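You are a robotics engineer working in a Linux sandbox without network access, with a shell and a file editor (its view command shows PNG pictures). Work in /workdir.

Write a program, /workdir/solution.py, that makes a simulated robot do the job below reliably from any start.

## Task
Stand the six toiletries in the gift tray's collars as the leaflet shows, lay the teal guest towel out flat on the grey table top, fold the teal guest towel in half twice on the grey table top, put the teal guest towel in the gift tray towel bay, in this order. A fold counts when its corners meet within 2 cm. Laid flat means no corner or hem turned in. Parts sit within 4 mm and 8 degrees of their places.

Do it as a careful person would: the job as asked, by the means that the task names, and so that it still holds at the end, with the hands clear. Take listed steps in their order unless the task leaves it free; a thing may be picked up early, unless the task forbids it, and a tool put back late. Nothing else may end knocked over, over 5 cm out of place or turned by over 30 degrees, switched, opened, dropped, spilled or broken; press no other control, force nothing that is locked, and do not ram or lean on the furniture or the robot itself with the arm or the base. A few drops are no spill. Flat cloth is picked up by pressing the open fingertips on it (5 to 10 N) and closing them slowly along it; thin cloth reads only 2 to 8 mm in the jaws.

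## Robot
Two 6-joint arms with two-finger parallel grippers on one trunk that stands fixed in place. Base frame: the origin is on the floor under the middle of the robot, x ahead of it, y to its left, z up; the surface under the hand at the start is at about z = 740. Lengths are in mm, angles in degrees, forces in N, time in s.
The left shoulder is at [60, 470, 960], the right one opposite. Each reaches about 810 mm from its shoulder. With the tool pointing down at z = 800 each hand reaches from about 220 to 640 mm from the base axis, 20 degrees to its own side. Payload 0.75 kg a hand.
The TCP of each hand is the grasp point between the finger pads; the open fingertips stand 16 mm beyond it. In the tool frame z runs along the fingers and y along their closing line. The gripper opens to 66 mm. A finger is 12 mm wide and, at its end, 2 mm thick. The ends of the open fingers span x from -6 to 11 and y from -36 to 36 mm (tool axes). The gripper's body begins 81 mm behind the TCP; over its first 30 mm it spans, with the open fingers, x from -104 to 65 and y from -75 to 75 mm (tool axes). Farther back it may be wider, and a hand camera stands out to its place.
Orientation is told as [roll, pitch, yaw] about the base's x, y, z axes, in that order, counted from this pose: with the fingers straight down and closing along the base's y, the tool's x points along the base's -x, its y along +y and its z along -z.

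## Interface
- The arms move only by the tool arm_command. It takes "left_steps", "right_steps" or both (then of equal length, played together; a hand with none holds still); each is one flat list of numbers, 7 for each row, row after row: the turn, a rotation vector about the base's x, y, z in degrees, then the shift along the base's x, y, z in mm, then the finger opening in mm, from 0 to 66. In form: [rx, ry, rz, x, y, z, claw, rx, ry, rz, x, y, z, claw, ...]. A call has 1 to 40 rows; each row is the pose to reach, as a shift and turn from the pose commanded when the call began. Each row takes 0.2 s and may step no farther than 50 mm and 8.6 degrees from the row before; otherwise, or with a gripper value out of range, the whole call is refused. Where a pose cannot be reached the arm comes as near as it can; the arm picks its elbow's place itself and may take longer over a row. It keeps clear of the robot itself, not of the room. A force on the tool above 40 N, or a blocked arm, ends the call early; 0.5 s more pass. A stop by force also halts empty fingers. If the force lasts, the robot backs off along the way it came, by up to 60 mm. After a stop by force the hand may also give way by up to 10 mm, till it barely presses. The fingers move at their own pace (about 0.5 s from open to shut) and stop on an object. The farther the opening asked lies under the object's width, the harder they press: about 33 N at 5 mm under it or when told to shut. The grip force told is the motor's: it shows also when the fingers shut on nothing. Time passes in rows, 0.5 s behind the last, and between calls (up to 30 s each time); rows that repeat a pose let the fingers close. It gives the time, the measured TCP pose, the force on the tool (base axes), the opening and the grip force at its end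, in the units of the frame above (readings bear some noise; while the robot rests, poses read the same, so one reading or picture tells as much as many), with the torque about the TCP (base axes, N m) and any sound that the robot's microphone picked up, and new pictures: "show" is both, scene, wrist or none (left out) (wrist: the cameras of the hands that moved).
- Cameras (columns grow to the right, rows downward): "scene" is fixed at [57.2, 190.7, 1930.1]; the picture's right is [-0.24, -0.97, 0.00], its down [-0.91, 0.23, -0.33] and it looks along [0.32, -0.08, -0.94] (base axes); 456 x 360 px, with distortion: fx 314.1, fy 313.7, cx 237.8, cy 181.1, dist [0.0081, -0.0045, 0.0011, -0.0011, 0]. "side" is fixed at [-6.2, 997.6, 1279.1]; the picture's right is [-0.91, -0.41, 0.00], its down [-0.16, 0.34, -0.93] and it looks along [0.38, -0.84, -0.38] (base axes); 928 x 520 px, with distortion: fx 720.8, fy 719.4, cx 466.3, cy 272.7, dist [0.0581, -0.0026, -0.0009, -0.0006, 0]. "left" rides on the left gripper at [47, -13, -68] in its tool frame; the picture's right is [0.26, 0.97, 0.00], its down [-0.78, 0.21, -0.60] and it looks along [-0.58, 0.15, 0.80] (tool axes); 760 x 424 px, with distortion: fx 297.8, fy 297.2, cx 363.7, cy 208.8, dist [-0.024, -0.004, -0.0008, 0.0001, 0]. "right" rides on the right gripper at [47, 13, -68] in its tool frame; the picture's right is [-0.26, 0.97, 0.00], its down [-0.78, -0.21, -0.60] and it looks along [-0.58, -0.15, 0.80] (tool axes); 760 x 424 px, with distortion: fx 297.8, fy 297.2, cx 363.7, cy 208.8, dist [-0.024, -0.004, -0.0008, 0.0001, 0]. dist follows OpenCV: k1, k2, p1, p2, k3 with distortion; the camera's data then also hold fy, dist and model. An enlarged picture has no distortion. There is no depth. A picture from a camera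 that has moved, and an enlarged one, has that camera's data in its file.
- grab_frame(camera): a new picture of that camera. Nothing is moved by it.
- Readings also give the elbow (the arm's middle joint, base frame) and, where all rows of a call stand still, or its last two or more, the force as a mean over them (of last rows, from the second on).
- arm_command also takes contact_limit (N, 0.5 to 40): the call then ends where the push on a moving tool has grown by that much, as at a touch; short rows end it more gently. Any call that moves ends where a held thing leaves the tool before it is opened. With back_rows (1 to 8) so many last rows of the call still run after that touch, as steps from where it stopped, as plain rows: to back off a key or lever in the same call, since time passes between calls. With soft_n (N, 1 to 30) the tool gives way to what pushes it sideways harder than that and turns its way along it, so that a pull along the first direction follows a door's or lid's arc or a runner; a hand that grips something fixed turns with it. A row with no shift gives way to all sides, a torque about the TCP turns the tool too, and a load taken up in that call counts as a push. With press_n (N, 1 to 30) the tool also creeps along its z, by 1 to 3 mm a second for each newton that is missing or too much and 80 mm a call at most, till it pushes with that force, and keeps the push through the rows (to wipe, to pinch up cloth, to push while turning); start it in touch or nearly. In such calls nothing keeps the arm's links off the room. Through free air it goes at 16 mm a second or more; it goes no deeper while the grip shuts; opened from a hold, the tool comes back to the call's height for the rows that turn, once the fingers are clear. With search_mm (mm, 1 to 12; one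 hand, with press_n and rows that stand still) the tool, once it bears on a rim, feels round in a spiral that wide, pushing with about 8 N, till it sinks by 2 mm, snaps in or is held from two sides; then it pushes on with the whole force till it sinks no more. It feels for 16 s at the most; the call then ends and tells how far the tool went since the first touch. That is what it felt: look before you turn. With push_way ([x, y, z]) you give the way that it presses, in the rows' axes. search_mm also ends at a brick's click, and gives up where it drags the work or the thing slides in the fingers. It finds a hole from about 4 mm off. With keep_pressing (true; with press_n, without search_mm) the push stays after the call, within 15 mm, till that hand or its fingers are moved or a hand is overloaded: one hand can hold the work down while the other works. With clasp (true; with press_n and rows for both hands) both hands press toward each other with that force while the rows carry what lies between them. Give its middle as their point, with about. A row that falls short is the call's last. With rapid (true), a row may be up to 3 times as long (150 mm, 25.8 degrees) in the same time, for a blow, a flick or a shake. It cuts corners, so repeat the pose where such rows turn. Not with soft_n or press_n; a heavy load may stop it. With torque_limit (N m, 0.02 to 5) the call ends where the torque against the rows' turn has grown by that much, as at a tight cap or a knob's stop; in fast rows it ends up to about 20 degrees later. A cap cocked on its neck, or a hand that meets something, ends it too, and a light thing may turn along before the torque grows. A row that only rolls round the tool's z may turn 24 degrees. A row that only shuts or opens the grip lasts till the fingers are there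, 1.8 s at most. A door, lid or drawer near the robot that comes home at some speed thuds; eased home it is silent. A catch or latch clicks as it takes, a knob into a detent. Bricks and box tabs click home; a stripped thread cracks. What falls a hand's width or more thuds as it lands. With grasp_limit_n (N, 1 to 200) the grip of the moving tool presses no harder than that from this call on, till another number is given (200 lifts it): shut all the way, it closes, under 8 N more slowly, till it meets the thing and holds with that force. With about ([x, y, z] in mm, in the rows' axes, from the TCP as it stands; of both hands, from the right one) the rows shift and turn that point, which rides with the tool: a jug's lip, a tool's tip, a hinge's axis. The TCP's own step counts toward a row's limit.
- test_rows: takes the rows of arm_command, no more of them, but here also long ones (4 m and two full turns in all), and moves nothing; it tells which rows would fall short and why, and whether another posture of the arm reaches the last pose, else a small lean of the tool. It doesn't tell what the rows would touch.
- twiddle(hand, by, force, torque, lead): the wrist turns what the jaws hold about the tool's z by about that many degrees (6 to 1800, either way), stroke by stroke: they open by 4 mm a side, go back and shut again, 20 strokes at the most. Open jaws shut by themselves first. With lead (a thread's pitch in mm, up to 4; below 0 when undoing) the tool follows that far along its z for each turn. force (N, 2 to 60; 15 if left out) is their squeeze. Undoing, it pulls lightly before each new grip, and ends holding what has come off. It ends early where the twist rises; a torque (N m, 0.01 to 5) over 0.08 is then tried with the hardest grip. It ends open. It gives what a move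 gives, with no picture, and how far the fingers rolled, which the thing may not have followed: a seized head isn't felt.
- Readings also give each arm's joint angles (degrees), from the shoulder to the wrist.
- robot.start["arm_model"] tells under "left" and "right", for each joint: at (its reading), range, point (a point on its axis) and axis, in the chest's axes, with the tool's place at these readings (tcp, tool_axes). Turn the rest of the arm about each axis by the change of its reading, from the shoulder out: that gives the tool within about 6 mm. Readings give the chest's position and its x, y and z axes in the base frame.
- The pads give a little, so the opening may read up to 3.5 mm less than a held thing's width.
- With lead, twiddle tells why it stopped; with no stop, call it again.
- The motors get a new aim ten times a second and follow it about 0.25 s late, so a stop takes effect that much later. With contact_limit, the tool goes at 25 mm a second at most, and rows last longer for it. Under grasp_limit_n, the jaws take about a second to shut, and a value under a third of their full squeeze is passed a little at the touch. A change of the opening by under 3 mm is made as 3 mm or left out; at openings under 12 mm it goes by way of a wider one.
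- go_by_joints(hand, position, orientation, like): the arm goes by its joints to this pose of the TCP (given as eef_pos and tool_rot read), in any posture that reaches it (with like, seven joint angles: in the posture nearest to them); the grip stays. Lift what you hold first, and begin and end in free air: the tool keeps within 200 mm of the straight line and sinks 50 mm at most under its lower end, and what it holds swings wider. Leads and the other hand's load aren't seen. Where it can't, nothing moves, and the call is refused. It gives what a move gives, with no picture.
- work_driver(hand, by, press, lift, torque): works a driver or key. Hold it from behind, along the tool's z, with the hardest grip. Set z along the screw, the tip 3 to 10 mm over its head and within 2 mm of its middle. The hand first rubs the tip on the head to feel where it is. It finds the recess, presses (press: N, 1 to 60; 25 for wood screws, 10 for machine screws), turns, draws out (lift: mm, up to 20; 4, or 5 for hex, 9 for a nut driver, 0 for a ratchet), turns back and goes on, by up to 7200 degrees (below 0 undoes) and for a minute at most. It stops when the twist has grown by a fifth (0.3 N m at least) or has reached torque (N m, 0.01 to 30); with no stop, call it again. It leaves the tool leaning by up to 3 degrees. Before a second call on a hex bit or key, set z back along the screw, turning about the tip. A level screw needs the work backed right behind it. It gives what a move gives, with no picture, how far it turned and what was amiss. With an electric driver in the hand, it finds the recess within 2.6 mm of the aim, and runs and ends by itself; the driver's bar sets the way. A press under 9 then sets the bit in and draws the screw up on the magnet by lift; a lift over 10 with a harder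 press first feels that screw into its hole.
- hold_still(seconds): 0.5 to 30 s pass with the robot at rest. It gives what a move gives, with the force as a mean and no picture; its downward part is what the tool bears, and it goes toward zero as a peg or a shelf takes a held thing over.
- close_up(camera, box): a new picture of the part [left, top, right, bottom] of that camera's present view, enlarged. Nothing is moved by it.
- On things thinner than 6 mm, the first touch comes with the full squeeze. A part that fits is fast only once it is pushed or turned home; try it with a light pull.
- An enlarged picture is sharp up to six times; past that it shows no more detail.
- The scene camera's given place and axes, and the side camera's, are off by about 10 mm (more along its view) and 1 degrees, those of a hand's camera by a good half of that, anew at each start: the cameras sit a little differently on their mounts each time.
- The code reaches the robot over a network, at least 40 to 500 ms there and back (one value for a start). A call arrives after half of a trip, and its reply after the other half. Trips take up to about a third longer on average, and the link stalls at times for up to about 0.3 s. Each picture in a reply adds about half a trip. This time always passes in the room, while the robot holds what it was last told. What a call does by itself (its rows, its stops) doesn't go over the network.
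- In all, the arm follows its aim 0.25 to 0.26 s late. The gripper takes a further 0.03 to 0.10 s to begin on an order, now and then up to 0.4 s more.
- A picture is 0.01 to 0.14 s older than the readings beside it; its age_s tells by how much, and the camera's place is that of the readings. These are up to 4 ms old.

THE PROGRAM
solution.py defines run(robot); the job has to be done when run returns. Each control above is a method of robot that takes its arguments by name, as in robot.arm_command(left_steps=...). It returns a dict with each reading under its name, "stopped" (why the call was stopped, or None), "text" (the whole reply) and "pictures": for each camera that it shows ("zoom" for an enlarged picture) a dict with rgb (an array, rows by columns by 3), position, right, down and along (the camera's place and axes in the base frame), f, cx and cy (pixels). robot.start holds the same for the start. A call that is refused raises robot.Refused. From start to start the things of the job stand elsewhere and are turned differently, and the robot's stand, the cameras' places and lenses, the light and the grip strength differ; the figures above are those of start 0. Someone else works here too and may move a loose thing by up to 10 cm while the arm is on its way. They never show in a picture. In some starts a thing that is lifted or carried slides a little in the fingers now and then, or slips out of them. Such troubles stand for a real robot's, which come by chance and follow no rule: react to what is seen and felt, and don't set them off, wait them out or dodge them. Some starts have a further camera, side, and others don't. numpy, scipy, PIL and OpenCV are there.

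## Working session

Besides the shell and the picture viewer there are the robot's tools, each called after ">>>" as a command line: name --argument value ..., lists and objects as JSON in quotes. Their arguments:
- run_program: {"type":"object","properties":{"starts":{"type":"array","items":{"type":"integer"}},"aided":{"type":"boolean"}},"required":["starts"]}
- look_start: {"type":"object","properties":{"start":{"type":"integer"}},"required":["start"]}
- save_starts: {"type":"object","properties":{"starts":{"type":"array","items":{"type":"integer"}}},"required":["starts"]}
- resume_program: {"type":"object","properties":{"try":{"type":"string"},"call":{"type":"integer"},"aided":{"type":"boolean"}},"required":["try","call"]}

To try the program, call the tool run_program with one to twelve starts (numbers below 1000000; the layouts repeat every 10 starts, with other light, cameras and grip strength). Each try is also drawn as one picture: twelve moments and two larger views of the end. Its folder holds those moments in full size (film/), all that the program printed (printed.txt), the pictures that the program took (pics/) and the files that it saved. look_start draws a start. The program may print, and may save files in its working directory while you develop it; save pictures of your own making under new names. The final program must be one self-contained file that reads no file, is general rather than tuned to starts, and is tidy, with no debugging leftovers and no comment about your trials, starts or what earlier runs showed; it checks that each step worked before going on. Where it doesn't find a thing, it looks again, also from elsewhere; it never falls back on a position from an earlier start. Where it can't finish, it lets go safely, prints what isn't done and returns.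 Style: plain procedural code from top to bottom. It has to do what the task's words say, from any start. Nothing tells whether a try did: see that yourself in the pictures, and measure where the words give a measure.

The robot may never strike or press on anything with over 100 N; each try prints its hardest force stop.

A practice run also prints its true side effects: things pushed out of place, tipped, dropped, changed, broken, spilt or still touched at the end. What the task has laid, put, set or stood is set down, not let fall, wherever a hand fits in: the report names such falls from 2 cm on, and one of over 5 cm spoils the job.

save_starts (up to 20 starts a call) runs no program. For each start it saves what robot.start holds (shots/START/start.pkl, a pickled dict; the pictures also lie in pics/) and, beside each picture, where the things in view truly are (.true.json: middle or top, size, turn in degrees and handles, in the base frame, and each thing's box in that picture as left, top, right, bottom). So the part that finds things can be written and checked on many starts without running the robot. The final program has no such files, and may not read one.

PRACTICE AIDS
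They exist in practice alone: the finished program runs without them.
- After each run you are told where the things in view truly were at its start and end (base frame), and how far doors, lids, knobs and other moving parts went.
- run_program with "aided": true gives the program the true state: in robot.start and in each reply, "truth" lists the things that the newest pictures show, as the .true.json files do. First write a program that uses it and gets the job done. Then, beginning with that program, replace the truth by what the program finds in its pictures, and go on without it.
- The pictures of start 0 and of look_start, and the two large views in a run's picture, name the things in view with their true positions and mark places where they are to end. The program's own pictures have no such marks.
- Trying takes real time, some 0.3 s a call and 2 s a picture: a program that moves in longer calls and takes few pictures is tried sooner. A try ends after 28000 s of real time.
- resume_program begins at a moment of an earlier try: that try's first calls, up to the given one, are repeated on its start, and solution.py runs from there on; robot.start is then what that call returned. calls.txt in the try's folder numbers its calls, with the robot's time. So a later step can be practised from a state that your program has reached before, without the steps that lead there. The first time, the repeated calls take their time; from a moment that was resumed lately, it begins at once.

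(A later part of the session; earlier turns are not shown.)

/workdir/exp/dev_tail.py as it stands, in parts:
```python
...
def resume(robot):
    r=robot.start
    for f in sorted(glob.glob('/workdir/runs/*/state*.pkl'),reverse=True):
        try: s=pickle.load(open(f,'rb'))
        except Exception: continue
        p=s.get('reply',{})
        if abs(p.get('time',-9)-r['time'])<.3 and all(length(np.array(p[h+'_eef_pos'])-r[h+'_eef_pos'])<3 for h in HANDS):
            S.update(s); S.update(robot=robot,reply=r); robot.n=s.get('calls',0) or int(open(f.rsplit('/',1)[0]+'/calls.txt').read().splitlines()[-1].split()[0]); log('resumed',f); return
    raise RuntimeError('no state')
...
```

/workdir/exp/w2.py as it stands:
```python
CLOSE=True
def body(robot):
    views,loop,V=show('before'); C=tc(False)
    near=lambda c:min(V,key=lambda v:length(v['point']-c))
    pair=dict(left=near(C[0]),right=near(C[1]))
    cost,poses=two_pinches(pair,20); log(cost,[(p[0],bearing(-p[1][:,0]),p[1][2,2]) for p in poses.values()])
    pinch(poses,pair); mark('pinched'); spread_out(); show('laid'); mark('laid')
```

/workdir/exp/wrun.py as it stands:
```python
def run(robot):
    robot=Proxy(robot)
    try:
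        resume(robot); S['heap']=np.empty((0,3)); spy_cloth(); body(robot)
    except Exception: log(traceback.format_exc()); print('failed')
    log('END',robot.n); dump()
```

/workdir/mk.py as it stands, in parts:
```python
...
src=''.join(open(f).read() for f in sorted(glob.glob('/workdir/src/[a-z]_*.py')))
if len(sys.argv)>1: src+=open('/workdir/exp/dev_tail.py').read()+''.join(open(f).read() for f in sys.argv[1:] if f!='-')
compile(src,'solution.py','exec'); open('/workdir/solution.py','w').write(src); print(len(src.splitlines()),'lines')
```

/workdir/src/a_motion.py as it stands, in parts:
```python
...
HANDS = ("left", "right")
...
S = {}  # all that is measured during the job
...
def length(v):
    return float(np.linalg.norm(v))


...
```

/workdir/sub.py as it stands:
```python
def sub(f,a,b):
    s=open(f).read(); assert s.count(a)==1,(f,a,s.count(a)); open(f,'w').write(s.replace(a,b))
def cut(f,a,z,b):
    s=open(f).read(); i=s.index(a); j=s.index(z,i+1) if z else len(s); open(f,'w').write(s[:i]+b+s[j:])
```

```bash
cd /workdir; cat src/a_motion.py
```

```text
"""Pack the gift tray: six toiletries into their collars, then the towel spread, folded and laid in.

Lengths are in mm and angles in degrees, in the base frame. A pose is a pair (point, axes).
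A hand's pose is that of the point midway between its fingertips.
"""
import cv2
import numpy as np
from scipy.optimize import least_squares
from scipy.spatial import ConvexHull

HANDS = ("left", "right")
SIDE = {"left": 1, "right": -1}
TABLE = 740.0
X, Y, Z = np.eye(3)
S = {}  # all that is measured during the job


class GiveUp(Exception):
    """A step that did not work, however it was tried."""


# ---------------------------------------------------------------- geometry

def turn(vector):
    return cv2.Rodrigues(np.radians(np.asarray(vector, float)))[0]


def turn_of(axes):
    return np.degrees(cv2.Rodrigues(axes)[0].ravel())


def length(v):
    return float(np.linalg.norm(v))


def unit(v):
    return v / (np.linalg.norm(v, axis=-1, keepdims=True) + 1e-9)


def wrap(angle, period=360):
    return (angle + period / 2) % period - period / 2


def bearing(v):
    return float(np.degrees(np.arctan2(v[1], v[0])))


def heading(yaw):
    return turn(Z * yaw)[:, 0]


def at(point, z):
    return np.array([point[0], point[1], z], float)


def chain(a, b):
    """The pose b, given in the frame a, in the frame that a is given in."""
    return a[0] + a[1] @ b[0], a[1] @ b[1]


def inverse(pose):
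    return -pose[1].T @ pose[0], pose[1].T


def placed(pose, points):
    return pose[0] + points @ pose[1].T


def nudged(pose, step):
    """The pose turned about its own point by step[:3] and shifted by step[3:]."""
    return pose[0] + step[3:], turn(step[:3]) @ pose[1]


def step_between(a, b):
    return np.r_[turn_of(b[1] @ a[1].T), b[0] - a[0]]


def attitude(yaw, tilt=0.0, roll=0.0):
    """Tool axes of a hand that faces yaw, its fingers leaning forward from straight down by tilt."""
    return turn(Z * yaw) @ turn(-Y * tilt) @ turn(X * roll) @ np.diag([-1.0, 1.0, -1.0])


# ---------------------------------------------------------------- the arms

TIP = 16.0  # from the TCP to the fingertips
PAD_MIDDLE = 2.0 * X  # the pads lie a little beside the tool's axis
FOREARM_TO_TOOL = np.array([[0.0, 0, 1], [0, 1, 0], [-1, 0, 0]])
JOINT_LOW = np.array([-170, -88, -76, -170, 15, -170])
JOINT_HIGH = np.array([170, 78, 75, 170, 123, 170])
FRICTION_LAG = np.array([0.27, 0.56, 0.49, 0.15, 0.14, 0.32])  # how far a moving joint trails its aim


def set_up_arms(robot):
    S.update(robot=robot, reply=robot.start, arm={}, held={})
    chest = np.array(robot.start["chest position"])
    for hand in HANDS:
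        model = robot.start["arm_model"][hand]
        shoulder, elbow, wrist = (np.array(model["point"][i]) for i in (1, 3, 5))
        S["arm"][hand] = dict(
            shoulder=chest + shoulder,
            links=(length(elbow - shoulder), length(wrist - elbow), length(model["tcp"] - wrist) + TIP),
            offsets=np.zeros(6), lag=np.zeros(6), claw=66.0)


def forward(hand, q):
    """The hand's pose at these joint angles."""
    arm = S["arm"][hand]
    upper, fore, tool = arm["links"]
    waist = turn(Z * q[0])
    forearm = waist @ turn(Y * (q[1] + q[2]))
    axes = forearm @ turn(X * q[3]) @ turn(Y * q[4]) @ turn(X * q[5]) @ FOREARM_TO_TOOL
    elbow = arm["shoulder"] + upper * (waist @ turn(Y * q[1]))[:, 2]
    return elbow + fore * forearm[:, 0] + tool * axes[:, 2], axes


def joints(hand, pose):
    """The joint angles that give the pose, or that come nearest to it."""
    arm = S["arm"][hand]
    upper, fore, tool = arm["links"]
    wrist = pose[0] - tool * pose[1][:, 2] - arm["shoulder"]
    span = length(wrist)
    at_shoulder = np.degrees(np.arccos(np.clip((upper**2 + span**2 - fore**2) / (2 * upper * span), -1, 1)))
    at_elbow = np.degrees(np.arccos(np.clip((upper**2 + fore**2 - span**2) / (2 * upper * fore), -1, 1)))
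    q = [bearing(wrist), bearing([wrist[2], length(wrist[:2])]) - at_shoulder, 90 - at_elbow]
    m = (turn(Z * q[0]) @ turn(Y * (q[1] + q[2]))).T @ pose[1] @ FOREARM_TO_TOOL.T
    bend = np.degrees(np.arccos(np.clip(m[0, 0], -1, 1)))
    return np.array(q + [bearing([-m[2, 0], m[1, 0]]), bend, bearing([m[0, 2], m[0, 1]])])


def true_pose(hand, q):
    """Where the hand really is when its joints read q."""
    point, axes = forward(hand, q + S["arm"][hand]["offsets"])
    return point + axes @ PAD_MIDDLE, axes


def read_joints(hand, pose):
    """What the joints read when the hand really is at the pose."""
    return joints(hand, (pose[0] - pose[1] @ PAD_MIDDLE, pose[1])) - S["arm"][hand]["offsets"]


def slack(hand, pose):
    """How far the joints are from their nearest limit at the pose; negative if it is out of reach."""
    q = read_joints(hand, pose)
    return float(min((q - JOINT_LOW).min(), (JOINT_HIGH - q).min()))


def joints_now(hand):
    roll, pitch, yaw = S["reply"][hand + "_tool_rot"]
    axes = attitude(yaw, -pitch, roll)
    return joints(hand, (np.array(S["reply"][hand + "_eef_pos"]) + TIP * axes[:, 2], axes))


def hand_pose(hand):
    return true_pose(hand, joints_now(hand))


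def opening(hand):
    return S["reply"][hand + "_opening"]


def force(hand):
    return np.array(S["reply"][hand + "_ft_force"])


def command(**arguments):
    S["reply"] = S["robot"].arm_command(**arguments)
    return S["reply"]["stopped"]


def tcp_step(hand, q_from, q_to):
    """The turn and shift of a row that takes the joints from one reading to another."""
    (a, a_axes), (b, b_axes) = forward(hand, q_from), forward(hand, q_to)
    return step_between((a - TIP * a_axes[:, 2], a_axes), (b - TIP * b_axes[:, 2], b_axes))


def joint_track(hand, poses, counts):
    """Joint readings along straight lines through the poses, and each joint's lag on the way."""
    q, lag, start = joints_now(hand), S["arm"][hand]["lag"], hand_pose(hand)
    track = []
    for pose, count in zip(poses, counts):
        step = step_between(start, pose)
        for i in range(1, count + 1):
            q_next = read_joints(hand, nudged(start, step * i / count))
            moving = np.abs(q_next - q) > 0.04
            lag = np.where(moving, np.sign(q_next - q) * FRICTION_LAG, lag)
            q = np.where(moving, q_next, q)
            track.append((q_next, lag))
        start = pose
    return track


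def eased(tracks, aims):
    """The tracks, with further rows wherever one would step farther than a row may."""
    result = {hand: [] for hand in tracks}
    for i in range(len(next(iter(tracks.values())))):
        steps = [tcp_step(hand, aims[hand], sum(track[i])) for hand, track in tracks.items()]
        parts = 1 + int(max(max(length(step[:3]) / 8.2, length(step[3:]) / 48) for step in steps))
        for hand, track in tracks.items():
            q, lag = track[i]
            result[hand] += [(aim - lag, lag) for aim in np.linspace(aims[hand], q + lag, parts + 1)[1:]]
        aims = {hand: sum(track[i]) for hand, track in tracks.items()}
    return result


def move(paths, pace=32.0, rest=0, **options):
    """Take each hand through its list of poses, all in step, at pace mm a row, leading the aim
    by the joints' friction. Returns why the move was stopped, or None."""
    spans = []
    for hand, poses in paths.items():
        steps = [step_between(a, b) for a, b in zip([hand_pose(hand)] + poses, poses)]
        spans.append([max(length(s[3:]) / pace, length(s[:3]) / min(6.0, 2 + pace / 5)) for s in steps])
    counts = np.maximum(np.ceil(np.max(spans, axis=0)), 1).astype(int)
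    tracks = {hand: joint_track(hand, poses, counts) for hand, poses in paths.items()}
    aims = {hand: joints_now(hand) + S["arm"][hand]["lag"] for hand in paths}
    tracks = eased({hand: track + track[-1:] * rest for hand, track in tracks.items()}, aims)
    for first in range(0, len(next(iter(tracks.values()))), 40):
        rows, before = {}, {hand: joints_now(hand) for hand in paths}
        for hand, track in tracks.items():
            rows[hand + "_steps"] = [float(v) for q, lag in track[first:first + 40]
                                     for v in (*tcp_step(hand, aims[hand], q + lag), S["arm"][hand]["claw"])]
        stopped = command(**rows, **options)
        for hand, track in tracks.items():
            q, lag = track[first:first + 40][-1]
            aims[hand] = q + lag
            short = np.clip(q + lag - joints_now(hand), -FRICTION_LAG, FRICTION_LAG)
            far = np.abs(joints_now(hand) - before[hand]) > 0.15
            S["arm"][hand]["lag"] = np.zeros(6) if stopped else np.where(far, lag, short)
        if stopped:
            return stopped
    return None


def go(hand, *poses, **options):
    return move({hand: list(poses)}, **options)


def settle(goals, within=1.5, tries=4):
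    """Correct the hands until they rest that near their goals; height counts for less."""
    for _ in range(tries):
        off = {hand: [goal] for hand, goal in goals.items()
               if length((step_between(hand_pose(hand), goal) * [1, 1, 1, 1, 1, 0.4])) > within}
        if not off or move(off, pace=10):
            return


def shifted(hand, shift):
    point, axes = hand_pose(hand)
    return point + shift, axes


def set_claws(openings, rows=2, **options):
    """Take the fingers to these openings, evenly over that many rows."""
    steps = {}
    for hand, width in openings.items():
        widths = [*np.linspace(min(66, max(0, opening(hand))), width, rows)[1:], width]
        steps[hand + "_steps"] = [float(v) for w in widths for v in (0, 0, 0, 0, 0, 0, w)]
        S["arm"][hand]["claw"] = float(width)
    return command(**steps, **options)
```

```bash
cd /workdir; cat src/b_vision.py src/d_things.py
```

```text
# ---------------------------------------------------------------- pictures

FINGERTIPS = 3.8 * X  # the point between the visible ends of the fingers


def camera_pose(picture):
    u, _, v = np.linalg.svd(np.array([picture["right"], picture["down"], picture["along"]], float).T)
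    return np.array(picture["position"], float), u @ v


def set_up_cameras(robot):
    S["camera"] = {}
    for name in ("scene",) + HANDS:
        picture = robot.start["pictures"][name]
        pose = camera_pose(picture)
        if name in HANDS:
            pose = chain(inverse(forward(name, joints_now(name))), pose)
        S["camera"][name] = dict(given=pose, error=np.zeros(6), lens=lens_of(picture), balance=np.ones(3),
                                 fingers=chain(inverse(pose), (FINGERTIPS, np.eye(3))))


def lens_of(picture):
    return dict(focus=np.array([picture["f"], picture.get("fy", picture["f"])]),
                middle=np.array([picture["cx"], picture["cy"]]),
                dist=np.array(picture.get("dist", np.zeros(5)), float),
                size=np.array(picture["rgb"].shape[1::-1]))


def lens_pose(name, q):
    """Where a camera really is; q is what the joints of a hand's camera read."""
    camera = S["camera"][name]
    if name not in HANDS:
        return nudged(camera["given"], camera["error"])
    axes = turn(camera["error"][:3]) @ camera["given"][1]
    return chain(forward(name, q + S["arm"][name]["offsets"]), (FINGERTIPS - axes @ camera["fingers"][0], axes))


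def view_of(name, picture):
    camera = S["camera"][name]
    q = joints(name, chain(camera_pose(picture), inverse(camera["given"]))) if name in HANDS else None
    rgb = cv2.GaussianBlur(picture["rgb"].astype(np.float32), (0, 0), 0.7)
    return dict(lens_of(picture), name=name, q=q, pose=lens_pose(name, q), raw=rgb,
                rgb=rgb * camera["balance"].astype(np.float32), opening=opening(name) if name in HANDS else None)


def look(name, points=None):
    """A new picture; with points, one that is enlarged as far as it can be to show them all."""
    if points is not None:
        lens = S["camera"][name]["lens"]
        pixels = project(dict(lens, pose=lens_pose(name, joints_now(name) if name in HANDS else None)), points)
        low, high = pixels.min(0), pixels.max(0)
        half = lens["size"] / 2 * max(((high - low) / lens["size"]).max(), 1 / 6)
        if (half < 0.45 * lens["size"]).all():
            middle = np.clip((low + high) / 2, half, lens["size"] - half)
            box = [int(round(v)) for v in (*(middle - half), *(middle + half))]
            return view_of(name, S["robot"].close_up(camera=name, box=box)["pictures"]["zoom"])
    return view_of(name, S["robot"].grab_frame(camera=name)["pictures"][name])


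def learn_balance(view):
    """Take the grey of the table for the camera's white."""
    pixels = view["raw"][::3, ::3].reshape(-1, 3)
    bright = pixels.max(1)
    grey = pixels[(bright > 70) & (bright < 245) & (np.ptp(pixels, axis=1) < 0.22 * bright)]
    if len(grey) > 500:
        S["camera"][view["name"]]["balance"] = np.median(grey.mean(1, keepdims=True) / grey, axis=0)
    view["rgb"] = view["raw"] * S["camera"][view["name"]]["balance"].astype(np.float32)


def project(view, points):
    local = (np.asarray(points, float) - view["pose"][0]) @ view["pose"][1]
    flat = local[..., :2] / np.maximum(local[..., 2:], 1.0)
    x, y = flat[..., 0], flat[..., 1]
    k1, k2, p1, p2, k3 = view["dist"]
    r2 = np.minimum(x * x + y * y, 3.0)
    gain = 1 + r2 * (k1 + r2 * (k2 + r2 * k3))
    bent = np.stack([x * gain + 2 * p1 * x * y + p2 * (r2 + 2 * x * x),
                     y * gain + 2 * p2 * x * y + p1 * (r2 + 2 * y * y)], axis=-1)
    return view["middle"] + view["focus"] * bent


def on_level(view, pixels, z):
    """The points at height z that these pixels show."""
    (fx, fy), (cx, cy) = view["focus"], view["middle"]
    flat = cv2.undistortPoints(np.array(pixels, float).reshape(-1, 1, 2).copy(),
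                               np.array([[fx, 0, cx], [0, fy, cy], [0, 0, 1]]), view["dist"])[:, 0]
    rays = np.c_[flat, np.ones(len(flat))] @ view["pose"][1].T
    points = view["pose"][0] + rays * (z - view["pose"][0][2]) / np.minimum(rays[:, 2:], -0.05)
    return points.reshape(np.shape(pixels)[:-1] + (3,))


def scale_at(view, points):
    """Pixels to the mm at these points."""
    return view["focus"][0] / np.maximum(20.0, (points - view["pose"][0]) @ view["pose"][1][:, 2])


def sample(image, pixels):
    """The image's values at rows of pixels; NaN outside it."""
    return cv2.remap(image, pixels.astype(np.float32), None, cv2.INTER_LINEAR,
                     borderMode=cv2.BORDER_CONSTANT, borderValue=(np.nan,) * 3)


def tint(rgb, hue, narrow=1.5):
    """How strongly each pixel shows the hue: 0 for grey and for other hues, 0.5 for a full colour."""
    r, g, b = rgb[..., 0], rgb[..., 1], rgb[..., 2]
    total = r + g + b + 40
    u, v = (r - (g + b) / 2) / total, 0.866 * (g - b) / total
    cos, sin = np.cos(np.radians(hue)), np.sin(np.radians(hue))
    return np.maximum(u * cos + v * sin - narrow * np.abs(v * cos - u * sin), 0).astype(np.float32)


def brightness(rgb):
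    return np.log(rgb.mean(-1) + 15).astype(np.float32)


def hull_mask(view, points):
    mask = np.zeros(view["size"][::-1], np.uint8)
    pixels = np.clip(project(view, points), -5000, 5000)
    cv2.fillConvexPoly(mask, cv2.convexHull(np.round(pixels * 8).astype(np.int32)), 1, shift=3)
    return mask.astype(bool)


def from_above(view, image, low, high, z, cell):
    """The image laid out over the level z from corner low to corner high; rows go along x, columns along y."""
    xs, ys = np.meshgrid(np.arange(low[0], high[0], cell), np.arange(low[1], high[1], cell), indexing="ij")
    return sample(image, project(view, np.dstack([xs, ys, np.full(xs.shape, z)])))


def grown(mask, pixels):
    size = 2 * int(round(pixels)) + 1
    return cv2.dilate(mask.astype(np.uint8), cv2.getStructuringElement(cv2.MORPH_ELLIPSE, (size, size))) > 0


# ---------------------------------------------------------------- fitting a known shape to its edges

def find_edges(view, pose, edges, reach):
    """Look across each edge, up to reach mm either way, for the steepest drop of its image.
    edges is a list of (image, least drop, points, directions along, directions outward)."""
    found = []
    zoom = max(1.0, 0.5 * view["focus"][0] / S["camera"][view["name"]]["lens"]["focus"][0])
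    for image, least, points, along, outward in edges:
        if len(points) == 0:
            continue
        world = placed(pose, points)
        pixels = project(view, world)
        tangent = unit(project(view, placed(pose, points + along)) - pixels)
        normal = tangent[:, ::-1] * [1, -1]
        normal *= np.sign(np.sum((project(view, placed(pose, points + outward)) - pixels) * normal, 1))[:, None]
        scale = scale_at(view, world)
        half = max(2.0 * zoom, reach * np.median(scale))
        offsets = np.arange(-half - 2 * zoom, half + 2.01 * zoom, 0.5 * zoom)
        profile = sample(image, pixels[:, None] + normal[:, None] * offsets[:, None])
        drop = np.nan_to_num(profile[:, :-4] - profile[:, 4:])
        offsets = offsets[2:-2]
        best = (drop * (1 - 0.4 * (offsets / half)**2)).argmax(1)
        rows, inner = np.arange(len(best)), np.clip(best, 2, len(offsets) - 3)
        weights = np.maximum(drop[rows[:, None], inner[:, None] + np.arange(-2, 3)], 0)**2 + 1e-9
        offset = offsets[inner] + 0.5 * zoom * (weights @ np.arange(-2, 3)) / weights.sum(1)
        good = (drop[rows, best] > least) & (best == inner)
        seen = ~np.isnan(profile[:, len(offsets) // 2 + 2])
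        found.append((points[good], (pixels + normal * offset[:, None])[good], (normal / scale[:, None])[good],
                      seen[seen]))
    return [np.concatenate(part) for part in zip(*found)]


def fit_edges(view, guess, outline, reaches, spread, within=0.8):
    """Fit a shape's pose to the picture. outline(pose) gives its edges, spread how far the guess
    may be off (three turns, three shifts). Returns the pose, the share of the visible outline that
    agrees with it, and how firmly the picture fixes each of the six."""
    step, share, firmness = np.zeros(6), 0.0, np.zeros((6, 6))
    for reach in reaches:
        pose = nudged(guess, step)
        points, targets, normals, seen = find_edges(view, pose, outline(pose), reach)
        if len(points) < 10:
            return pose, 0.0, np.zeros((6, 6))
        noise = max(0.4, reach / 3)

        def misfit(s):
            return np.sum((project(view, placed(nudged(guess, s), points)) - targets) * normals, 1) / noise

        for _ in range(6):
            errors = misfit(step)
            slopes = np.stack([(misfit(step + 0.01 * e) - errors) / 0.01 for e in np.eye(6)], 1)
            weights = 1 / (1 + errors**2)**2
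            firmness = slopes.T @ (slopes * weights[:, None])
            prior = np.diag(1 / np.square(spread))
            step = step - np.linalg.solve(firmness + prior, slopes.T @ (weights * errors) + prior @ step)
        share = np.sum(np.abs(misfit(step)) * noise < within) / max(len(seen), 30)
    return nudged(guess, step), share, firmness


def line_edges(a, b, outward, spacing=6.0):
    a, b = np.array(a, float), np.array(b, float)
    count = max(2, int(length(b - a) / spacing))
    points = a + (b - a) * ((np.arange(count) + 0.5) / count)[:, None]
    return points, np.tile(unit(b - a), (count, 1)), np.tile(outward, (count, 1)).astype(float)


def joined(edge_lists):
    return [np.concatenate(part) for part in zip(*edge_lists)]


def ring(radius, z, count=48):
    angles = np.arange(count) * 2 * np.pi / count
    return np.c_[radius * np.cos(angles), radius * np.sin(angles), np.full(count, z)]


def block(xs, ys, zs):
    return np.array([[x, y, z] for x in xs for y in ys for z in zs], float)


def silhouette(view, pose, corners, spacing=2.0):
    """Edges around a convex shape, as the camera sees it."""
    order = cv2.convexHull(project(view, placed(pose, corners)).astype(np.float32), returnPoints=False)[:, 0]
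    loop = corners[np.r_[order, order[0]]]
    way = np.r_[0, np.cumsum(np.linalg.norm(np.diff(loop, axis=0), axis=1))]
    marks = np.arange(spacing / 2, way[-1], spacing)
    index = np.searchsorted(way, marks) - 1
    along = unit(loop[index + 1] - loop[index])
    points = loop[index] + along * (marks - way[index])[:, None]
    return points, along, unit(points - corners.mean(0))


# ---------------------------------------------------------------- the fingers

FINGER_END = np.array([[11.3, 7, -25], [5.1, 0.5, 0], [5.1, 0, 0], [-5.1, 0, 0], [-9.6, 0, -25]])


def finger_edges(width):
    lines = []
    for side in (-1, 1):
        corners = (FINGER_END + Y * width / 2) * [1, side, 1]
        inside = np.array([0, side * (width / 2 + 3), -14])
        for a, b in ((0, 1), (2, 3), (3, 4)):
            lines.append(line_edges(corners[a], corners[b], unit((corners[a] + corners[b]) / 2 - inside), 1.0))
    return joined(lines)


def find_fingers(hand, views):
    """Where the open fingertips are, seen from the hand's camera, and how well the pictures bear it out."""
    light = np.max([brightness(v["rgb"]) - np.percentile(brightness(v["rgb"]), 75) for v in views], axis=0)
    view = dict(views[0], pose=(np.zeros(3), np.eye(3)))
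    guess = inverse(S["camera"][hand]["given"])
    points, _, outward = edges = finger_edges(opening(hand))
    steps = np.arange(-18, 19, 1.5)
    shifts = block(steps, steps, steps[::2])[:, None]
    soft = cv2.GaussianBlur(np.clip(light, -1.2, -0.3), (0, 0), 2)
    contrast = sum(sign * sample(soft, project(view, placed(guess, shifts + (points + sign * 2.5 * outward)[::4])))
                   for sign in (-1, 1))
    guess = placed(guess, shifts[np.nan_to_num(contrast).sum(1).argmax(), 0]), guess[1]
    dark = -np.minimum(light, -0.2).astype(np.float32)
    pose, share, _ = fit_edges(view, guess, lambda _: [(dark, 0.15, *edges)], (4, 2, 1, 1), [0.2] * 3 + [10] * 3)
    return pose, share


def behind_fingers(view):
    """The pixels of a view that the camera's own fingers hide."""
    mask = np.zeros(view["size"][::-1], bool)
    if view["name"] in HANDS:
        end = np.r_[FINGER_END[1:4], FINGER_END[[1, 3]] + 2.8 * (FINGER_END[[0, 4]] - FINGER_END[[1, 3]])]
        end = np.r_[np.r_[end, end[3:] * [1, 0, 1]] + Y * view["opening"] / 2, end[3:] + 27 * Y]
        for side in (-1, 1):
            corners = (end * [1, side, 1])[:, None] + block((-1, 1), (-0.7, 1.5) if side > 0 else (-1.5, 0.7), (1,))
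            mask |= hull_mask(view, placed(chain(view["pose"], S["camera"][view["name"]]["fingers"]),
                                           corners.reshape(-1, 3)))
    return mask


# ---------------------------------------------------------------- the leaflet

DRAWINGS = np.array([[-151, 214], [-50, 208], [50, 208], [151, 210], [-155, 109], [-68, 108], [27, 108],
                     [-101, 40], [102, 42]])  # the middles of the trays drawn on the page


def on_page(spots):
    """Points of the leaflet, from how far right of its middle and how far up its page they lie."""
    spots = np.asarray(spots, float)
    return np.stack([0.451 * spots[..., 1], -spots[..., 0], 0.892 * spots[..., 1]], axis=-1)


def leaflet_points():
    page = on_page(block(np.linspace(-210, 210, 22), np.linspace(0, 297, 16), (0,)))
    prop = page[np.abs(page[:, 1]) > 200] * [-0.44, 1, 1] + 193 * X
    return placed(S["leaflet"], np.r_[page, prop]) if S["leaflet"] else np.empty((0, 3))


def search_leaflet(views):
    """The pose of the leaflet's foot, found by the pattern of its drawings; None if no view shows it."""
    spots = block(np.arange(-195, 196, 15), np.arange(10, 280, 15), (0,))[:, :2]
    drawn = (np.linalg.norm((spots[:, None] - DRAWINGS) / [36, 26], axis=2) < 1).any(1)
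    points, pattern = on_page(spots), np.where(drawn, 1 / drawn.sum(), -1.5 / (~drawn).sum())
    inks = [np.where(behind_fingers(view) | hull_mask(view, tray_points(8)), np.float32(0),
                     np.clip(tint(view["rgb"], WOOD + 5, 1.0) * 25 - 0.5, 0, 1)) for view in views]
    best, top = np.array([680.0, 0, 0]), 0.0
    for steps, counts, every in (((20, 20, 8), (12, 22, 5), 3), ((5, 5, 2), (5, 5, 4), 1)):
        trials = best + block(*(step * np.arange(-count, count + 1) for step, count in zip(steps, counts)))
        scores = np.zeros(len(trials))
        for yaw in np.unique(trials[:, 2]):
            these = trials[:, 2] == yaw
            world = (trials[these] * [1, 1, 0] + TABLE * Z)[:, None] + points[::every] @ turn(Z * yaw).T
            for view, ink in zip(views, inks):
                scores[these] += every * np.nan_to_num(sample(ink, project(view, world))) @ pattern[::every]
        best, top = trials[scores.argmax()], scores.max()
    return level_pose(best) if top > 0.2 else None


# ---------------------------------------------------------------- the toiletries

def lathed(*profile):
    return np.concatenate([ring(radius, z, 36) for radius, z in profile])


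BOTTLE = dict(size=(28, 28, 86), body=lathed((13.6, 0), (14.3, 1), (14.3, 63.7), (9.8, 69.5)), label=(18, 60),
              cap=lathed((9.8, 69.5), (9.8, 84), (7.8, 86)), pale=1, grip=44)
ITEMS = {  # in its own frame each stands on the origin; pale tells a white cap from a black one
    "shower gel": dict(BOTTLE, hue=132),
    "bath foam": dict(BOTTLE, hue=215),
    "soap": dict(size=(52, 24, 70), body=block((-26.2, 26.2), (-12.2, 12.2), (0, 70)), cap=None, hue=357, grip=42),
    "body butter": dict(size=(42, 42, 41), body=lathed((19.3, 0), (21.1, 1.8), (21.1, 28)), label=(0, 0),
                        cap=lathed((21.2, 28), (21.2, 40.4), (20.6, 41)), pale=1, hue=267, grip=29, faint=True),
    "lip balm": dict(size=(18, 18, 66), body=lathed((7.7, 0), (9.3, 1.7), (9.3, 44.2)), label=(0, 0),
                     cap=lathed((9.1, 44.2), (9.1, 65), (8.1, 66)), pale=1, hue=43, grip=44),
    "bath oil": dict(size=(22, 22, 64), body=lathed((9.5, 0), (11.3, 1.8), (11.3, 45.7), (8.4, 50.8)), label=(10, 43),
                     cap=lathed((8.4, 50.8), (8.4, 63.5), (7.9, 64)), pale=-1, hue=16, grip=30)}


def item_points(name):
    item = ITEMS[name]
    return item["body"] if item["cap"] is None else np.r_[item["body"], item["cap"]]


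def colour_of(view, name, narrow):
    return tint(view["rgb"], ITEMS[name]["hue"], narrow) * (1.8 if "faint" in ITEMS[name] else 1)


def middle_of(name, pose):
    return placed(pose, Z * ITEMS[name]["size"][2] / 2)


def inside(view, points, corners, margin):
    """Which points the picture shows more than margin mm inside the outline of the corners."""
    hull = cv2.convexHull(project(view, corners).astype(np.float32))
    depths = [cv2.pointPolygonTest(hull, (float(u), float(v)), True) for u, v in project(view, points)]
    return np.array(depths) > margin * scale_at(view, points)


def item_edges(view, name, colour, light, pose):
    """The edges of the coloured body, but for where a label may be, and those of the cap."""
    item = ITEMS[name]
    body = silhouette(view, pose, item["body"], 1.5)
    tinted = np.minimum(colour, 0.06) + 0.2 * colour
    if item["cap"] is None:
        return [(tinted, 0.018, *body)]
    cap = silhouette(view, pose, item["cap"], 1.5)
    bare = ~inside(view, placed(pose, body[0]), placed(pose, item["cap"]), -0.7)
    bare &= (body[0][:, 2] <= item["label"][0]) | (body[0][:, 2] >= item["label"][1])
    framed = inside(view, placed(pose, cap[0]), placed(pose, item["body"]), 0.8)
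    free = ~inside(view, placed(pose, cap[0]), placed(pose, item["body"]), -1.0)
    return [(tinted, 0.018, *(part[bare] for part in body)), (-colour, 0.03, *(part[framed] for part in cap)),
            (item["pale"] * light, 0.08, *(part[free] for part in cap))]


def fit_item(view, name, guess, doubt, spread, hidden=False):
    """The item's pose as this view has it, and the share of its outline that bears that out."""
    blind = np.where(behind_fingers(view) | hidden, np.nan, 0).astype(np.float32)
    colour, light = colour_of(view, name, 2.0) + blind, brightness(view["rgb"]) + blind
    reaches = [r for r in (12, 8, 5, 3, 2, 1.5, 1) if r <= doubt]
    return fit_edges(view, guess, lambda pose: item_edges(view, name, colour, light, pose), reaches, spread)[:2]


def glimpses(view, name):
    """Patches of the item's colour and about its size on the table: (place, pixels), the likeliest first."""
    item = ITEMS[name]
    colour = colour_of(view, name, 2.5)
    if item["hue"] < 60:
        colour[grown(hull_mask(view, tray_points(4)), 2) & (colour < 0.22)] = 0
    if S["leaflet"]:
        colour[hull_mask(view, placed(S["leaflet"], on_page(block((-220, 220), (-8, 305), (0,)))))] = 0
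    mask = (colour > 0.04) & ~behind_fingers(view) & (view["rgb"].max(-1) > 40)
    scale = scale_at(view, on_level(view, view["size"] / 2, TABLE))
    count, labels = cv2.connectedComponents(grown(mask, min(25, 7 * scale)).astype(np.uint8))
    found = []
    for label in range(1, count):
        pixels = np.argwhere(mask & (labels == label))[:, ::-1]
        if len(pixels) < 8:
            continue
        middle, radius = cv2.minEnclosingCircle(pixels.astype(np.float32))
        place = on_level(view, middle, TABLE + item["body"][:, 2].max() / 2)
        scale = scale_at(view, place)
        mass = np.minimum(colour[pixels[:, 1], pixels[:, 0]], 0.15).sum() / scale**2
        away = min(length((place - S["arm"][hand]["shoulder"])[:2]) for hand in HANDS)
        ruled_out = any(other == name and length((place - spot)[:2]) < 25 for other, spot in S["ruled out"])
        if place[0] > 100 and away < 770 and mass > 4 and 2 * radius / scale < 1.35 * length(item["size"]):
            found.append((mass * (0.1 if away > 700 or ruled_out else 1), at(place, TABLE), pixels))
    return [entry[1:] for entry in sorted(found, key=lambda entry: -entry[0])]


def resting_poses(name, place):
    """The ways in which the item can stand or lie with its middle over the place."""
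    size = np.array(ITEMS[name]["size"], float)
    faces = [np.eye(3), turn(Y * 90)] + [turn(X * 90)] * (name == "soap") + [turn(X * 180)] * (name == "body butter")
    for face in faces:
        spins = range(0, 180, 20) if name == "soap" else range(0, 360, 24) if abs(face[2, 2]) < 0.5 else (0,)
        for yaw in spins:
            axes = turn(Z * yaw) @ face
            yield place + Z * (np.abs(face[2]) @ size / 2) - axes[:, 2] * size[2] / 2, axes


def recognise(view, name, place, pixels):
    """The pose that best explains a patch of the item's colour, and how well it does, from 0 to 1."""
    item = ITEMS[name]
    patch = np.zeros(view["size"][::-1], np.uint8)
    cv2.fillConvexPoly(patch, cv2.convexHull(pixels.astype(np.int32)), 1)
    open_view, middle = ~behind_fingers(view), np.argwhere(patch).mean(0)[::-1]
    trials = []
    for pose in resting_poses(name, place):
        height = placed(pose, item["body"].mean(0))[2]
        for _ in range(2):
            shape = hull_mask(view, placed(pose, item["body"])) & open_view
            if shape.any():
                moves = on_level(view, [middle, np.argwhere(shape).mean(0)[::-1]], height)
                pose = pose[0] + moves[0] - moves[1], pose[1]
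        shape = hull_mask(view, placed(pose, item["body"])) & open_view
        trials.append(((shape & (patch > 0)).sum() / (shape | (patch > 0)).sum() + 0.1 * standing(pose), pose))
    poses = [pose for _, pose in sorted(trials, key=lambda trial: -trial[0])]
    fits = [fit_item(view, name, pose, 12, [0.5, 0.5, 10, 8, 8, 0.5] if standing(pose) else [1, 1, 10, 8, 8, 3])
            for pose in [pose for pose in poses if standing(pose)][:2] + [pose for pose in poses if not standing(pose)][:3]]
    return max(fits, key=lambda fit: fit[1] + 0.1 * standing(fit[0]))


def band_down(view, pose):
    """The soap's pose with its foot at the end where the carton's sides have their dark band."""
    contrast = 0.0
    for normal, depth, across in ((X, 26, 8 * Y), (-X, 26, 8 * Y), (Y, 12, 22 * X), (-Y, 12, 22 * X)):
        spots = normal * depth + np.linspace(-across, across, 9) + np.array([4 * Z, 66 * Z])[:, None]
        light = brightness(view["rgb"]) + np.where(behind_fingers(view), np.nan, 0).astype(np.float32)
        foot, head = sample(light, project(view, placed(pose, spots)))
        in_sight = unit(view["pose"][0] - middle_of("soap", pose)) @ pose[1] @ normal
        contrast += max(in_sight - 0.3, 0) * np.median(np.nan_to_num(head - foot))
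    return chain(pose, (70 * Z, turn(X * 180))) if contrast < -0.08 else pose


def markings(view, scale):
    """The fine detail of a picture of that many pixels to the mm, whatever the light."""
    image = np.log(view["rgb"] + 15).astype(np.float32)
    detail = np.tanh(8 * (cv2.GaussianBlur(image, (0, 0), 0.5 * scale) - cv2.GaussianBlur(image, (0, 0), 1.2 * scale)))
    detail[grown(behind_fingers(view), 1.5 * scale)] = np.nan
    return detail


def face_of(view, name, pose):
    """The best marked points on the side of the item that the view shows, and how they look."""
    parts = [part for part in (ITEMS[name]["cap"], ITEMS[name]["body"]) if part is not None]
    scale, eye = float(scale_at(view, middle_of(name, pose))), placed(inverse(pose), view["pose"][0])
    masks = [hull_mask(view, placed(pose, part)) for part in parts]
    free, dice, points = ~grown(~np.any(masks, axis=0), 2.5 * scale), np.random.default_rng(0), []
    for part, mask in zip(parts, masks):
        hull = ConvexHull(part)
        facets = part[hull.simplices]
        areas = np.linalg.norm(np.cross(facets[:, 1] - facets[:, 0], facets[:, 2] - facets[:, 0]), axis=1)
        drawn = dice.choice(len(facets), int(areas.sum() / 3), p=areas / areas.sum())
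        spots = np.einsum("ij,ijk->ik", dice.dirichlet((1, 1, 1), len(drawn)), facets[drawn])
        u, v = np.clip(np.round(project(view, placed(pose, spots))).astype(int), 0, view["size"] - 1).T
        points.append(spots[(np.sum(unit(eye - spots) * hull.equations[drawn, :3], 1) > 0.1) & free[v, u]])
        free &= ~mask
    points = np.concatenate(points + [np.zeros((1, 3))])
    looks = np.nan_to_num(sample(markings(view, scale), project(view, placed(pose, points))[None])[0])
    best = np.argsort(-np.abs(looks).sum(1))[:500]
    return points[best], looks[best]


def track_face(view, name, guess, face, hand_at):
    """The pose of a held item that may have slid or turned between the pads, and how well its face matches."""
    points, looks = face
    image = markings(view, float(scale_at(view, middle_of(name, guess))))
    pivot, across = hand_at[0] - 6 * hand_at[1][:, 2], hand_at[1][:, 1]

    def slid(angle, aside, up):
        axes = turn(across * angle)
        return pivot + axes @ (guess[0] - pivot) + aside * np.cross(across, Z) + up * Z, axes @ guess[1]

    best = np.zeros(3)
    for steps, counts in (((2, 1, 1), (10, 5, 24)), ((0.5, 0.25, 0.25), (5, 6, 6))):
        trials = best + block(*(step * np.arange(-count, count + 1) for step, count in zip(steps, counts)))
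        now = np.nan_to_num(sample(image, project(view, np.array([placed(slid(*trial), points) for trial in trials]))))
        match = (now * looks).sum((1, 2)) / np.sqrt(np.square(now).sum((1, 2)) * np.square(looks).sum() + 1e-9)
        index = (match - np.minimum(np.linalg.norm(trials * [0.03, 0.04, 0.004], axis=1), 0.25)).argmax()
        best = trials[index]
    return slid(*best), match[index]


def standing(pose):
    return pose[1][2, 2] > 0.95


# ---------------------------------------------------------------- the towel, seen from above

TEAL = 172
MAP_LOW, MAP_HIGH = np.array([80.0, -700]), np.array([860.0, 640])


def towel_map(views, z, cell):
    """Which cells of the level z show the towel in all the views that see them."""
    layers = []
    for view in views:
        teal = tint(view["rgb"], TEAL, 2.0)
        blind = behind_fingers(view) if view["name"] in HANDS else (view["rgb"].max(-1) < 75) & (teal < 0.03)
        layers.append(from_above(view, np.where(blind, np.nan, teal), MAP_LOW, MAP_HIGH, z, cell))
    cloth = np.nan_to_num(np.fmin.reduce(layers)) > 0.035
    count, labels, stats, _ = cv2.connectedComponentsWithStats(cloth.astype(np.uint8))
    return labels == 1 + stats[1:, cv2.CC_STAT_AREA].argmax() if count > 1 else cloth
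```

```bash
cd /workdir; cat src/e_room.py src/f_survey.py; ls runs/016_start8 runs/017_start8; tail -5 runs/016_start8/calls.txt; tail -5 runs/016_start8/log.txt | cut -c1-300
```

```text
# ---------------------------------------------------------------- keeping clear

PALM = np.array([[(-104, -75, -127), (65, 75, -97)], [(-145, -75, -240), (65, 75, -127)],
                 [(30, -35, -100), (65, 35, -68)]], float)
FINGER = np.array([[(-9, 0, -20), (10, 6, 0)], [(-14, 0, -50), (18, 14, -20)], [(-23, 0, -97), (30, 28, -50)]], float)
TRUNK = 135.0
PALM_CORNERS = np.concatenate([block(*box.T) for box in PALM])


def hand_boxes(hand, width):
    """Boxes that enclose the hand and what it holds, in sets, each with its frame in the hand's."""
    finger = FINGER + Y * width / 2
    sets = [((np.zeros(3), np.eye(3)), np.concatenate([PALM, finger, np.sort(finger * [1, -1, 1], axis=1)]))]
    if hand in S["held"]:
        name, grip = S["held"][hand]
        sets.append((grip, np.array([[item_points(name).min(0), item_points(name).max(0)]])))
    return sets


def obstacles(but=None, heap=True):
    """Points on all that stands on the table."""
    points = [leaflet_points(), placed(S["tray"], frame_edges(0, TRAY_HALF, TRAY_HALF, TRAY_RIM, 1, 12)[0])]
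    for name, pose in S["item"].items():
        if name != but and name not in [held for held, _ in S["held"].values()]:
            skin = block(np.linspace(-26, 26, 6), (-12, 12), (70,)) if name == "soap" else item_points(name)[::4]
            points += [placed(pose, skin * [1, 1, share]) for share in (1, 0.75, 0.5, 0.2)]
    return np.concatenate(points + [S["heap"]] * heap)


def clearance(pose, boxes, points):
    """The least distance from the boxes at the pose to the points, and from the palm to the table."""
    least = placed(pose, PALM_CORNERS)[:, 2].min() - TABLE
    for frame, bounds in boxes:
        local = placed(inverse(chain(pose, frame)), points)
        local = local[np.abs(local).max(1) < 330]
        gaps = np.maximum(np.maximum(bounds[:, :1] - local, local - bounds[:, 1:]), 0)
        least = min(least, np.sqrt(np.square(gaps).sum(-1).min(initial=1e4)))
    return least


def trunk_gap(pose):
    """How far the low parts of the hand and the wrist are in front of the robot's own trunk."""
    points = np.r_[placed(pose, PALM_CORNERS), [placed(pose, -205 * Z) - 50 * X]]
    return points[points[:, 2] < 960, 0].min(initial=400) - TRUNK


def raised(pose, z):
    return at(pose[0], max(z, pose[0][2])), pose[1]


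def facing(hand, point):
    """The yaw of the hand when its arm points straight at the point."""
    return bearing(point - S["arm"][hand]["shoulder"])


def route_margin(hand, start, route, boxes, points):
    """The least clearance along the straight lines through the poses; negative if the arm cannot follow."""
    least, q = 100.0, read_joints(hand, start)
    for pose in route:
        step = step_between(start, pose)
        count = int(max(length(step[3:]) / 15, length(step[:3]) / 6)) + 1
        for i in range(1, count + 1):
            here = nudged(start, step * i / count)
            q, before = read_joints(hand, here), q
            if slack(hand, here) < -1 or np.abs(q - before).max() > 40:
                return -1.0
            least = min(least, clearance(here, boxes, points))
        start = pose
    return least


def route_to(hand, goal):
    """The simplest way to the goal that keeps well clear of everything, or else the clearest."""
    start, boxes, points = hand_pose(hand), hand_boxes(hand, S["arm"][hand]["claw"]), obstacles()
    wanted = min(30.0, *(0.9 * clearance(pose, boxes, points) for pose in (start, goal)))
    swung = true_pose(hand, (joints_now(hand) + read_joints(hand, goal)) / 2)
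    shoulder = S["arm"][hand]["shoulder"]
    near = shoulder + 360 * heading(facing(hand, swung[0])), attitude(facing(hand, swung[0]))
    routes = [[goal], [swung, goal]]
    for z in (890, 940, 1060):
        ends = raised(start, z), raised(goal, z)
        routes += [[ends[0], *middle, ends[1], goal] for middle in ([], [raised(swung, z)], [(at(near[0], z), near[1])])]
    margins = []
    for route in routes:
        margins.append(route_margin(hand, start, route, boxes, points))
        if margins[-1] >= max(wanted, 1):
            break
    if max(margins) < 0 or clearance(goal, boxes, obstacles(heap=False)) <= 0:
        raise GiveUp("the %s hand has no clear way" % hand)
    return routes[len(margins) - 1 - int(np.argmax(margins[::-1]))]


def travel(hand, goal, **options):
    return go(hand, *route_to(hand, goal), **options)


def park(hand):
    """Take the hand out of the other's way and out of the pictures."""
    goal = at(S["arm"][hand]["shoulder"] + [235, 20 * SIDE[hand], 0], 1040), attitude(0)
    if length(hand_pose(hand)[0] - goal[0]) > 40:
        travel(hand, goal, pace=42)


def pose_to_see(hand, target, axes, distance):
    """The pose with these axes in which the hand's camera has the target just above the fingertips."""
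    eye, lens_axes = S["camera"][hand]["given"]
    return target - axes @ (eye + distance * unit(lens_axes[:, 2] - 0.2 * lens_axes[:, 1])), axes


# ---------------------------------------------------------------- taking stock

def find_tray():
    """Find the tray roughly, with the scene camera or else with the right hand's."""
    for name in ("scene", "right"):
        view = look(name)
        guess = search_tray(view)
        if guess is not None:
            S["tray"] = guess
            return
    for y in (-400, -100):
        go("right", (np.array([300.0, y, 1100]), attitude(facing("right", np.array([300.0, y, 0])))))
        guess = search_tray(look("right"))
        if guess is not None:
            S["tray"] = guess
            return
    raise GiveUp("the gift tray is nowhere to be seen")


def viewpoints(hand, count):
    """Poses of the hand that see the tray and differ in their joints as much as they can."""
    middle, poses = S["tray"][0], []
    for yaw, tilt, roll in block(np.arange(-120, 81, 20), np.arange(-25, 46, 14), (-30, -15, 0, 15, 30)):
        for distance in (300, 380) if hand == "right" else (460, 530, 600, 680, 760):
            pose = pose_to_see(hand, middle, attitude(yaw, tilt, roll), distance)
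            corners = np.r_[placed(pose, PALM_CORNERS), [pose[0]]]
            low, high = corners.min(0), corners.max(0)
            behind_tray = high[0] > middle[0] + TRAY_HALF and low[2] < 1060
            free = (low > ([90, -640, 890] if hand == "right" else [90, -150, 920])).all() and not behind_tray
            if free and slack(hand, pose) > 8 and abs(read_joints(hand, pose)[5]) < 115:
                poses.append(pose)
    if len(poses) < count:
        raise GiveUp("the %s hand cannot look at the tray" % hand)
    q = np.array([read_joints(hand, pose) for pose in poses]) * [1, 1, 1, 1, 1, 0.6]
    chosen = [int(np.linalg.norm(q - q.mean(0), axis=1).argmin())]
    while len(chosen) < count:
        chosen.append(int(np.linalg.norm(q[:, None] - q[chosen], axis=2).min(1).argmax()))
    return [poses[i] for i in chosen[:1] + sorted(chosen[1:], key=lambda i: q[i, 5])]


def agree_on_tray(views):
    """Calibrate from these views of the tray; tells whether enough of each hand's agree."""
    for doubt in (60, 5):
        guesses = [as_taken(view, S["tray"]) if doubt < 10 else S["tray"] for view in views]
        fits = [fit_tray(view, guess, doubt) for view, guess in zip(views, guesses)]
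        sightings = [(view, pose, firmness) for view, (pose, share, firmness) in zip(views, fits) if share > 0.35]
        if not sightings:
            return False
        misfits = calibrate(sightings)
    agreeing = [view["name"] for (view, _, _), misfit in zip(sightings, misfits) if misfit < 6]
    return all(agreeing.count(hand) >= 6 for hand in HANDS)


def learn_the_rig():
    """Look at the tray from many poses and work out where the hands and the cameras really are."""
    for _ in range(3):
        find_tray()
        views = []
        for hand in ("right", "left"):
            whole = []
            for number, pose in enumerate(viewpoints(hand, 8)):
                travel(hand, pose, pace=42)
                if number in (0, 4):
                    whole.append(look(hand))
                    learn_balance(whole[-1])
                if hand == "right" and number == 0:
                    sides = [chain(S["tray"], (np.zeros(3), turn(Z * yaw))) for yaw in (0, 90, 180, 270)]
                    S["tray"] = max(sides, key=lambda side: fit_tray(whole[0], side, 60)[1])
                if hand == "left" and number == 0:
                    views.append(look("scene", tray_points(90)))
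                views.append(look(hand, tray_points(60)))
            S["camera"][hand]["fingers"] = find_fingers(hand, whole)[0]
            park(hand)
        if agree_on_tray(views):
            return
    raise GiveUp("the cameras do not agree on where the tray is")


def overview(hand, number=0):
    """A picture of the table from high over it; the numbers give different standpoints."""
    x, y, yaw, tilt = ((-110, 330, -25, -5), (-110, 150, -30, 0), (-60, 480, -5, -12), (-130, 220, 20, -5),
                       (-40, 250, -60, -10))[number % 5]
    goal = np.array([S["tray"][0][0] + x, SIDE[hand] * y, 1070]), attitude(SIDE[hand] * yaw, tilt)
    travel(hand, goal, pace=42)
    return look(hand)


def note_heap(views):
    """Keep the crumpled towel as points to stay clear of."""
    cloth = towel_map(views, TABLE + 15, 10.0)
    cells = np.argwhere(cloth)
    heights = np.minimum(8 + 12 * cv2.distanceTransform(cloth.astype(np.uint8), cv2.DIST_L2, 3)[cloth], 65)
    if len(cells) > 50:
        S["heap"] = np.c_[MAP_LOW + 10.0 * cells, TABLE + heights]


def note_items(views, names):
    """Keep the rough places of those of the items that the views show somewhere new."""
    for name in names:
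        seen = [(view, *found) for view in views for found in glimpses(view, name)[:2]]
        known, best = S["item"].get(name), 0.15
        if known is not None and any(length((place - middle_of(name, known))[:2]) < 35 for _, place, _ in seen):
            continue
        for view, place, pixels in seen:
            pose, share = recognise(view, name, place, pixels)
            witnesses = sum(length(place - other) < 35 for _, other, _ in seen) - 1
            ruled_out = sum(other == name and length((place - spot)[:2]) < 25 for other, spot in S["ruled out"])
            merit = (share + 0.3 * witnesses + 0.1 * standing(pose) + 0.05 * np.log(len(pixels) / 8)) / (1 + ruled_out)
            if merit > best:
                S["item"][name], best = pose, merit


def take_stock():
    """Find the leaflet, the towel and the toiletries."""
    views = [look("scene", block((150, 900), (-400, 600), (TABLE,))), overview("right", 1)]
    park("right")
    for number in range(1, 6):
        views.append(overview("left", number))
        if number > 1:
            S["leaflet"] = S["leaflet"] or search_leaflet(views)
            note_items(views[1:], [name for name in ITEMS if name not in S["item"]])
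            if S["leaflet"] and len(S["item"]) == len(ITEMS):
                break
    note_items(views, [name for name in ITEMS if name not in S["item"]])
    note_heap(views)
runs/016_start8:
calls.txt
film
film.png
keep.pkl
log.txt
pics
printed.txt
solution.py
state_329.pkl
state_339.pkl
state_345.pkl

runs/017_start8:
calls.txt
film
film.png
keep.pkl
log.txt
pics
printed.txt
solution.py
341 494.4 s arm_command
342 495.8 s arm_command
343 500.2 s arm_command
344 500.4 s grab_frame
345 500.6 s grab_frame
#344 grab_frame left look<survey_towel<show<body
#345 grab_frame right look<survey_towel<show<body
SHOW laid [[451, 229, 744], [503, -63, 745], [248, -132, 769], [318, 123, 751]] open 0.76 top 770.0
MARK laid 345
END 345
```

```bash
cd /workdir; python3 - <<'E'
from sub import *
sub('exp/dev_tail.py',"abs(p.get('time',-9)-r['time'])<.3 and all(length(np.array(p[h+'_eef_pos'])-r[h+'_eef_pos'])<3 for h in HANDS):\n            S.update(s); S.update(robot=robot,reply=r);",
"abs(p.get('time',-9)-r['time'])<1.2 and all(length(np.array(p[h+'_eef_pos'])-r.get(h+'_eef_pos',p[h+'_eef_pos']))<3 for h in HANDS):\n            S.update(s); S.update(robot=robot,reply=r if 'left_eef_pos' in r else p);")
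E
python3 mk.py exp/w2.py exp/wrun.py; cat sv.py tl.sh
```

```text
1842 lines
import sys; exec(open('dev.py').read())
ims=[]; both=len(sys.argv)>4
for run in sys.argv[3].split(','):
    K,s=pickle.load(open(f'runs/{run}/keep.pkl','rb')); S.update(s)
    for k in K:
        if 'map' in k:
          for m in k['map'][:1+both]:
            im=np.ascontiguousarray(m[::-1,::-1,::-1]); px=lambda p:(int(im.shape[1]-1-(p[1]+330)/1.5),int(im.shape[0]-1-(p[0]-130)/1.5))
            for p in k['loop'][::2]: cv2.circle(im,px(p),0,(0,255,255),-1)
            for v in k['V']: cv2.line(im,px(v['point']),px(v['point']-15*v['inward']),(255,0,0),2); cv2.putText(im,str(int(v['angle'])),px(v['point']-30*v['inward']),0,.4,(255,0,0),1)
            for i,c in enumerate(k['C']): cv2.putText(im,str(i),(px(c)[0]-5,px(c)[1]+5),0,.55,(0,0,255),2)
            cv2.putText(im,f"{k['tag']} {k['n']}",(5,18),0,.6,(0,255,255),2); ims.append(im)
        elif 'u8' in k:
            k['rgb']=k['u8']; im=draw(k,k.get('sets',[])); t=k['truth'].get('teal guest towel')
            if t:
              for i,u in enumerate(project(k,np.array(t['own_corners'],float))):
                if np.abs(u).max()<3000: cv2.putText(im,str(i),(int(u[0])-5,int(u[1])+5),0,.8,(0,0,255),2)
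            cv2.putText(im,f"{k['tag']} {k['n']}",(5,28),0,.9,(0,255,255),2); ims.append(im)
mont(ims,'v/a.png',int(sys.argv[1]),int(sys.argv[2]))
#!/bin/bash
grep -v "grab_f\|close_up\|settle<" /workdir/runs/$1/log.txt | grep "${2:-.}" | sed -E "s/ real=[0-9]+//; s/ t=[0-9]+//; s/ +/ /g; s/move<//; s/<body//; s/\. / /g; s/ g=[0-9.]+//g; s/\{'press_n.*\}//" | cut -c1-${3:-170}
```

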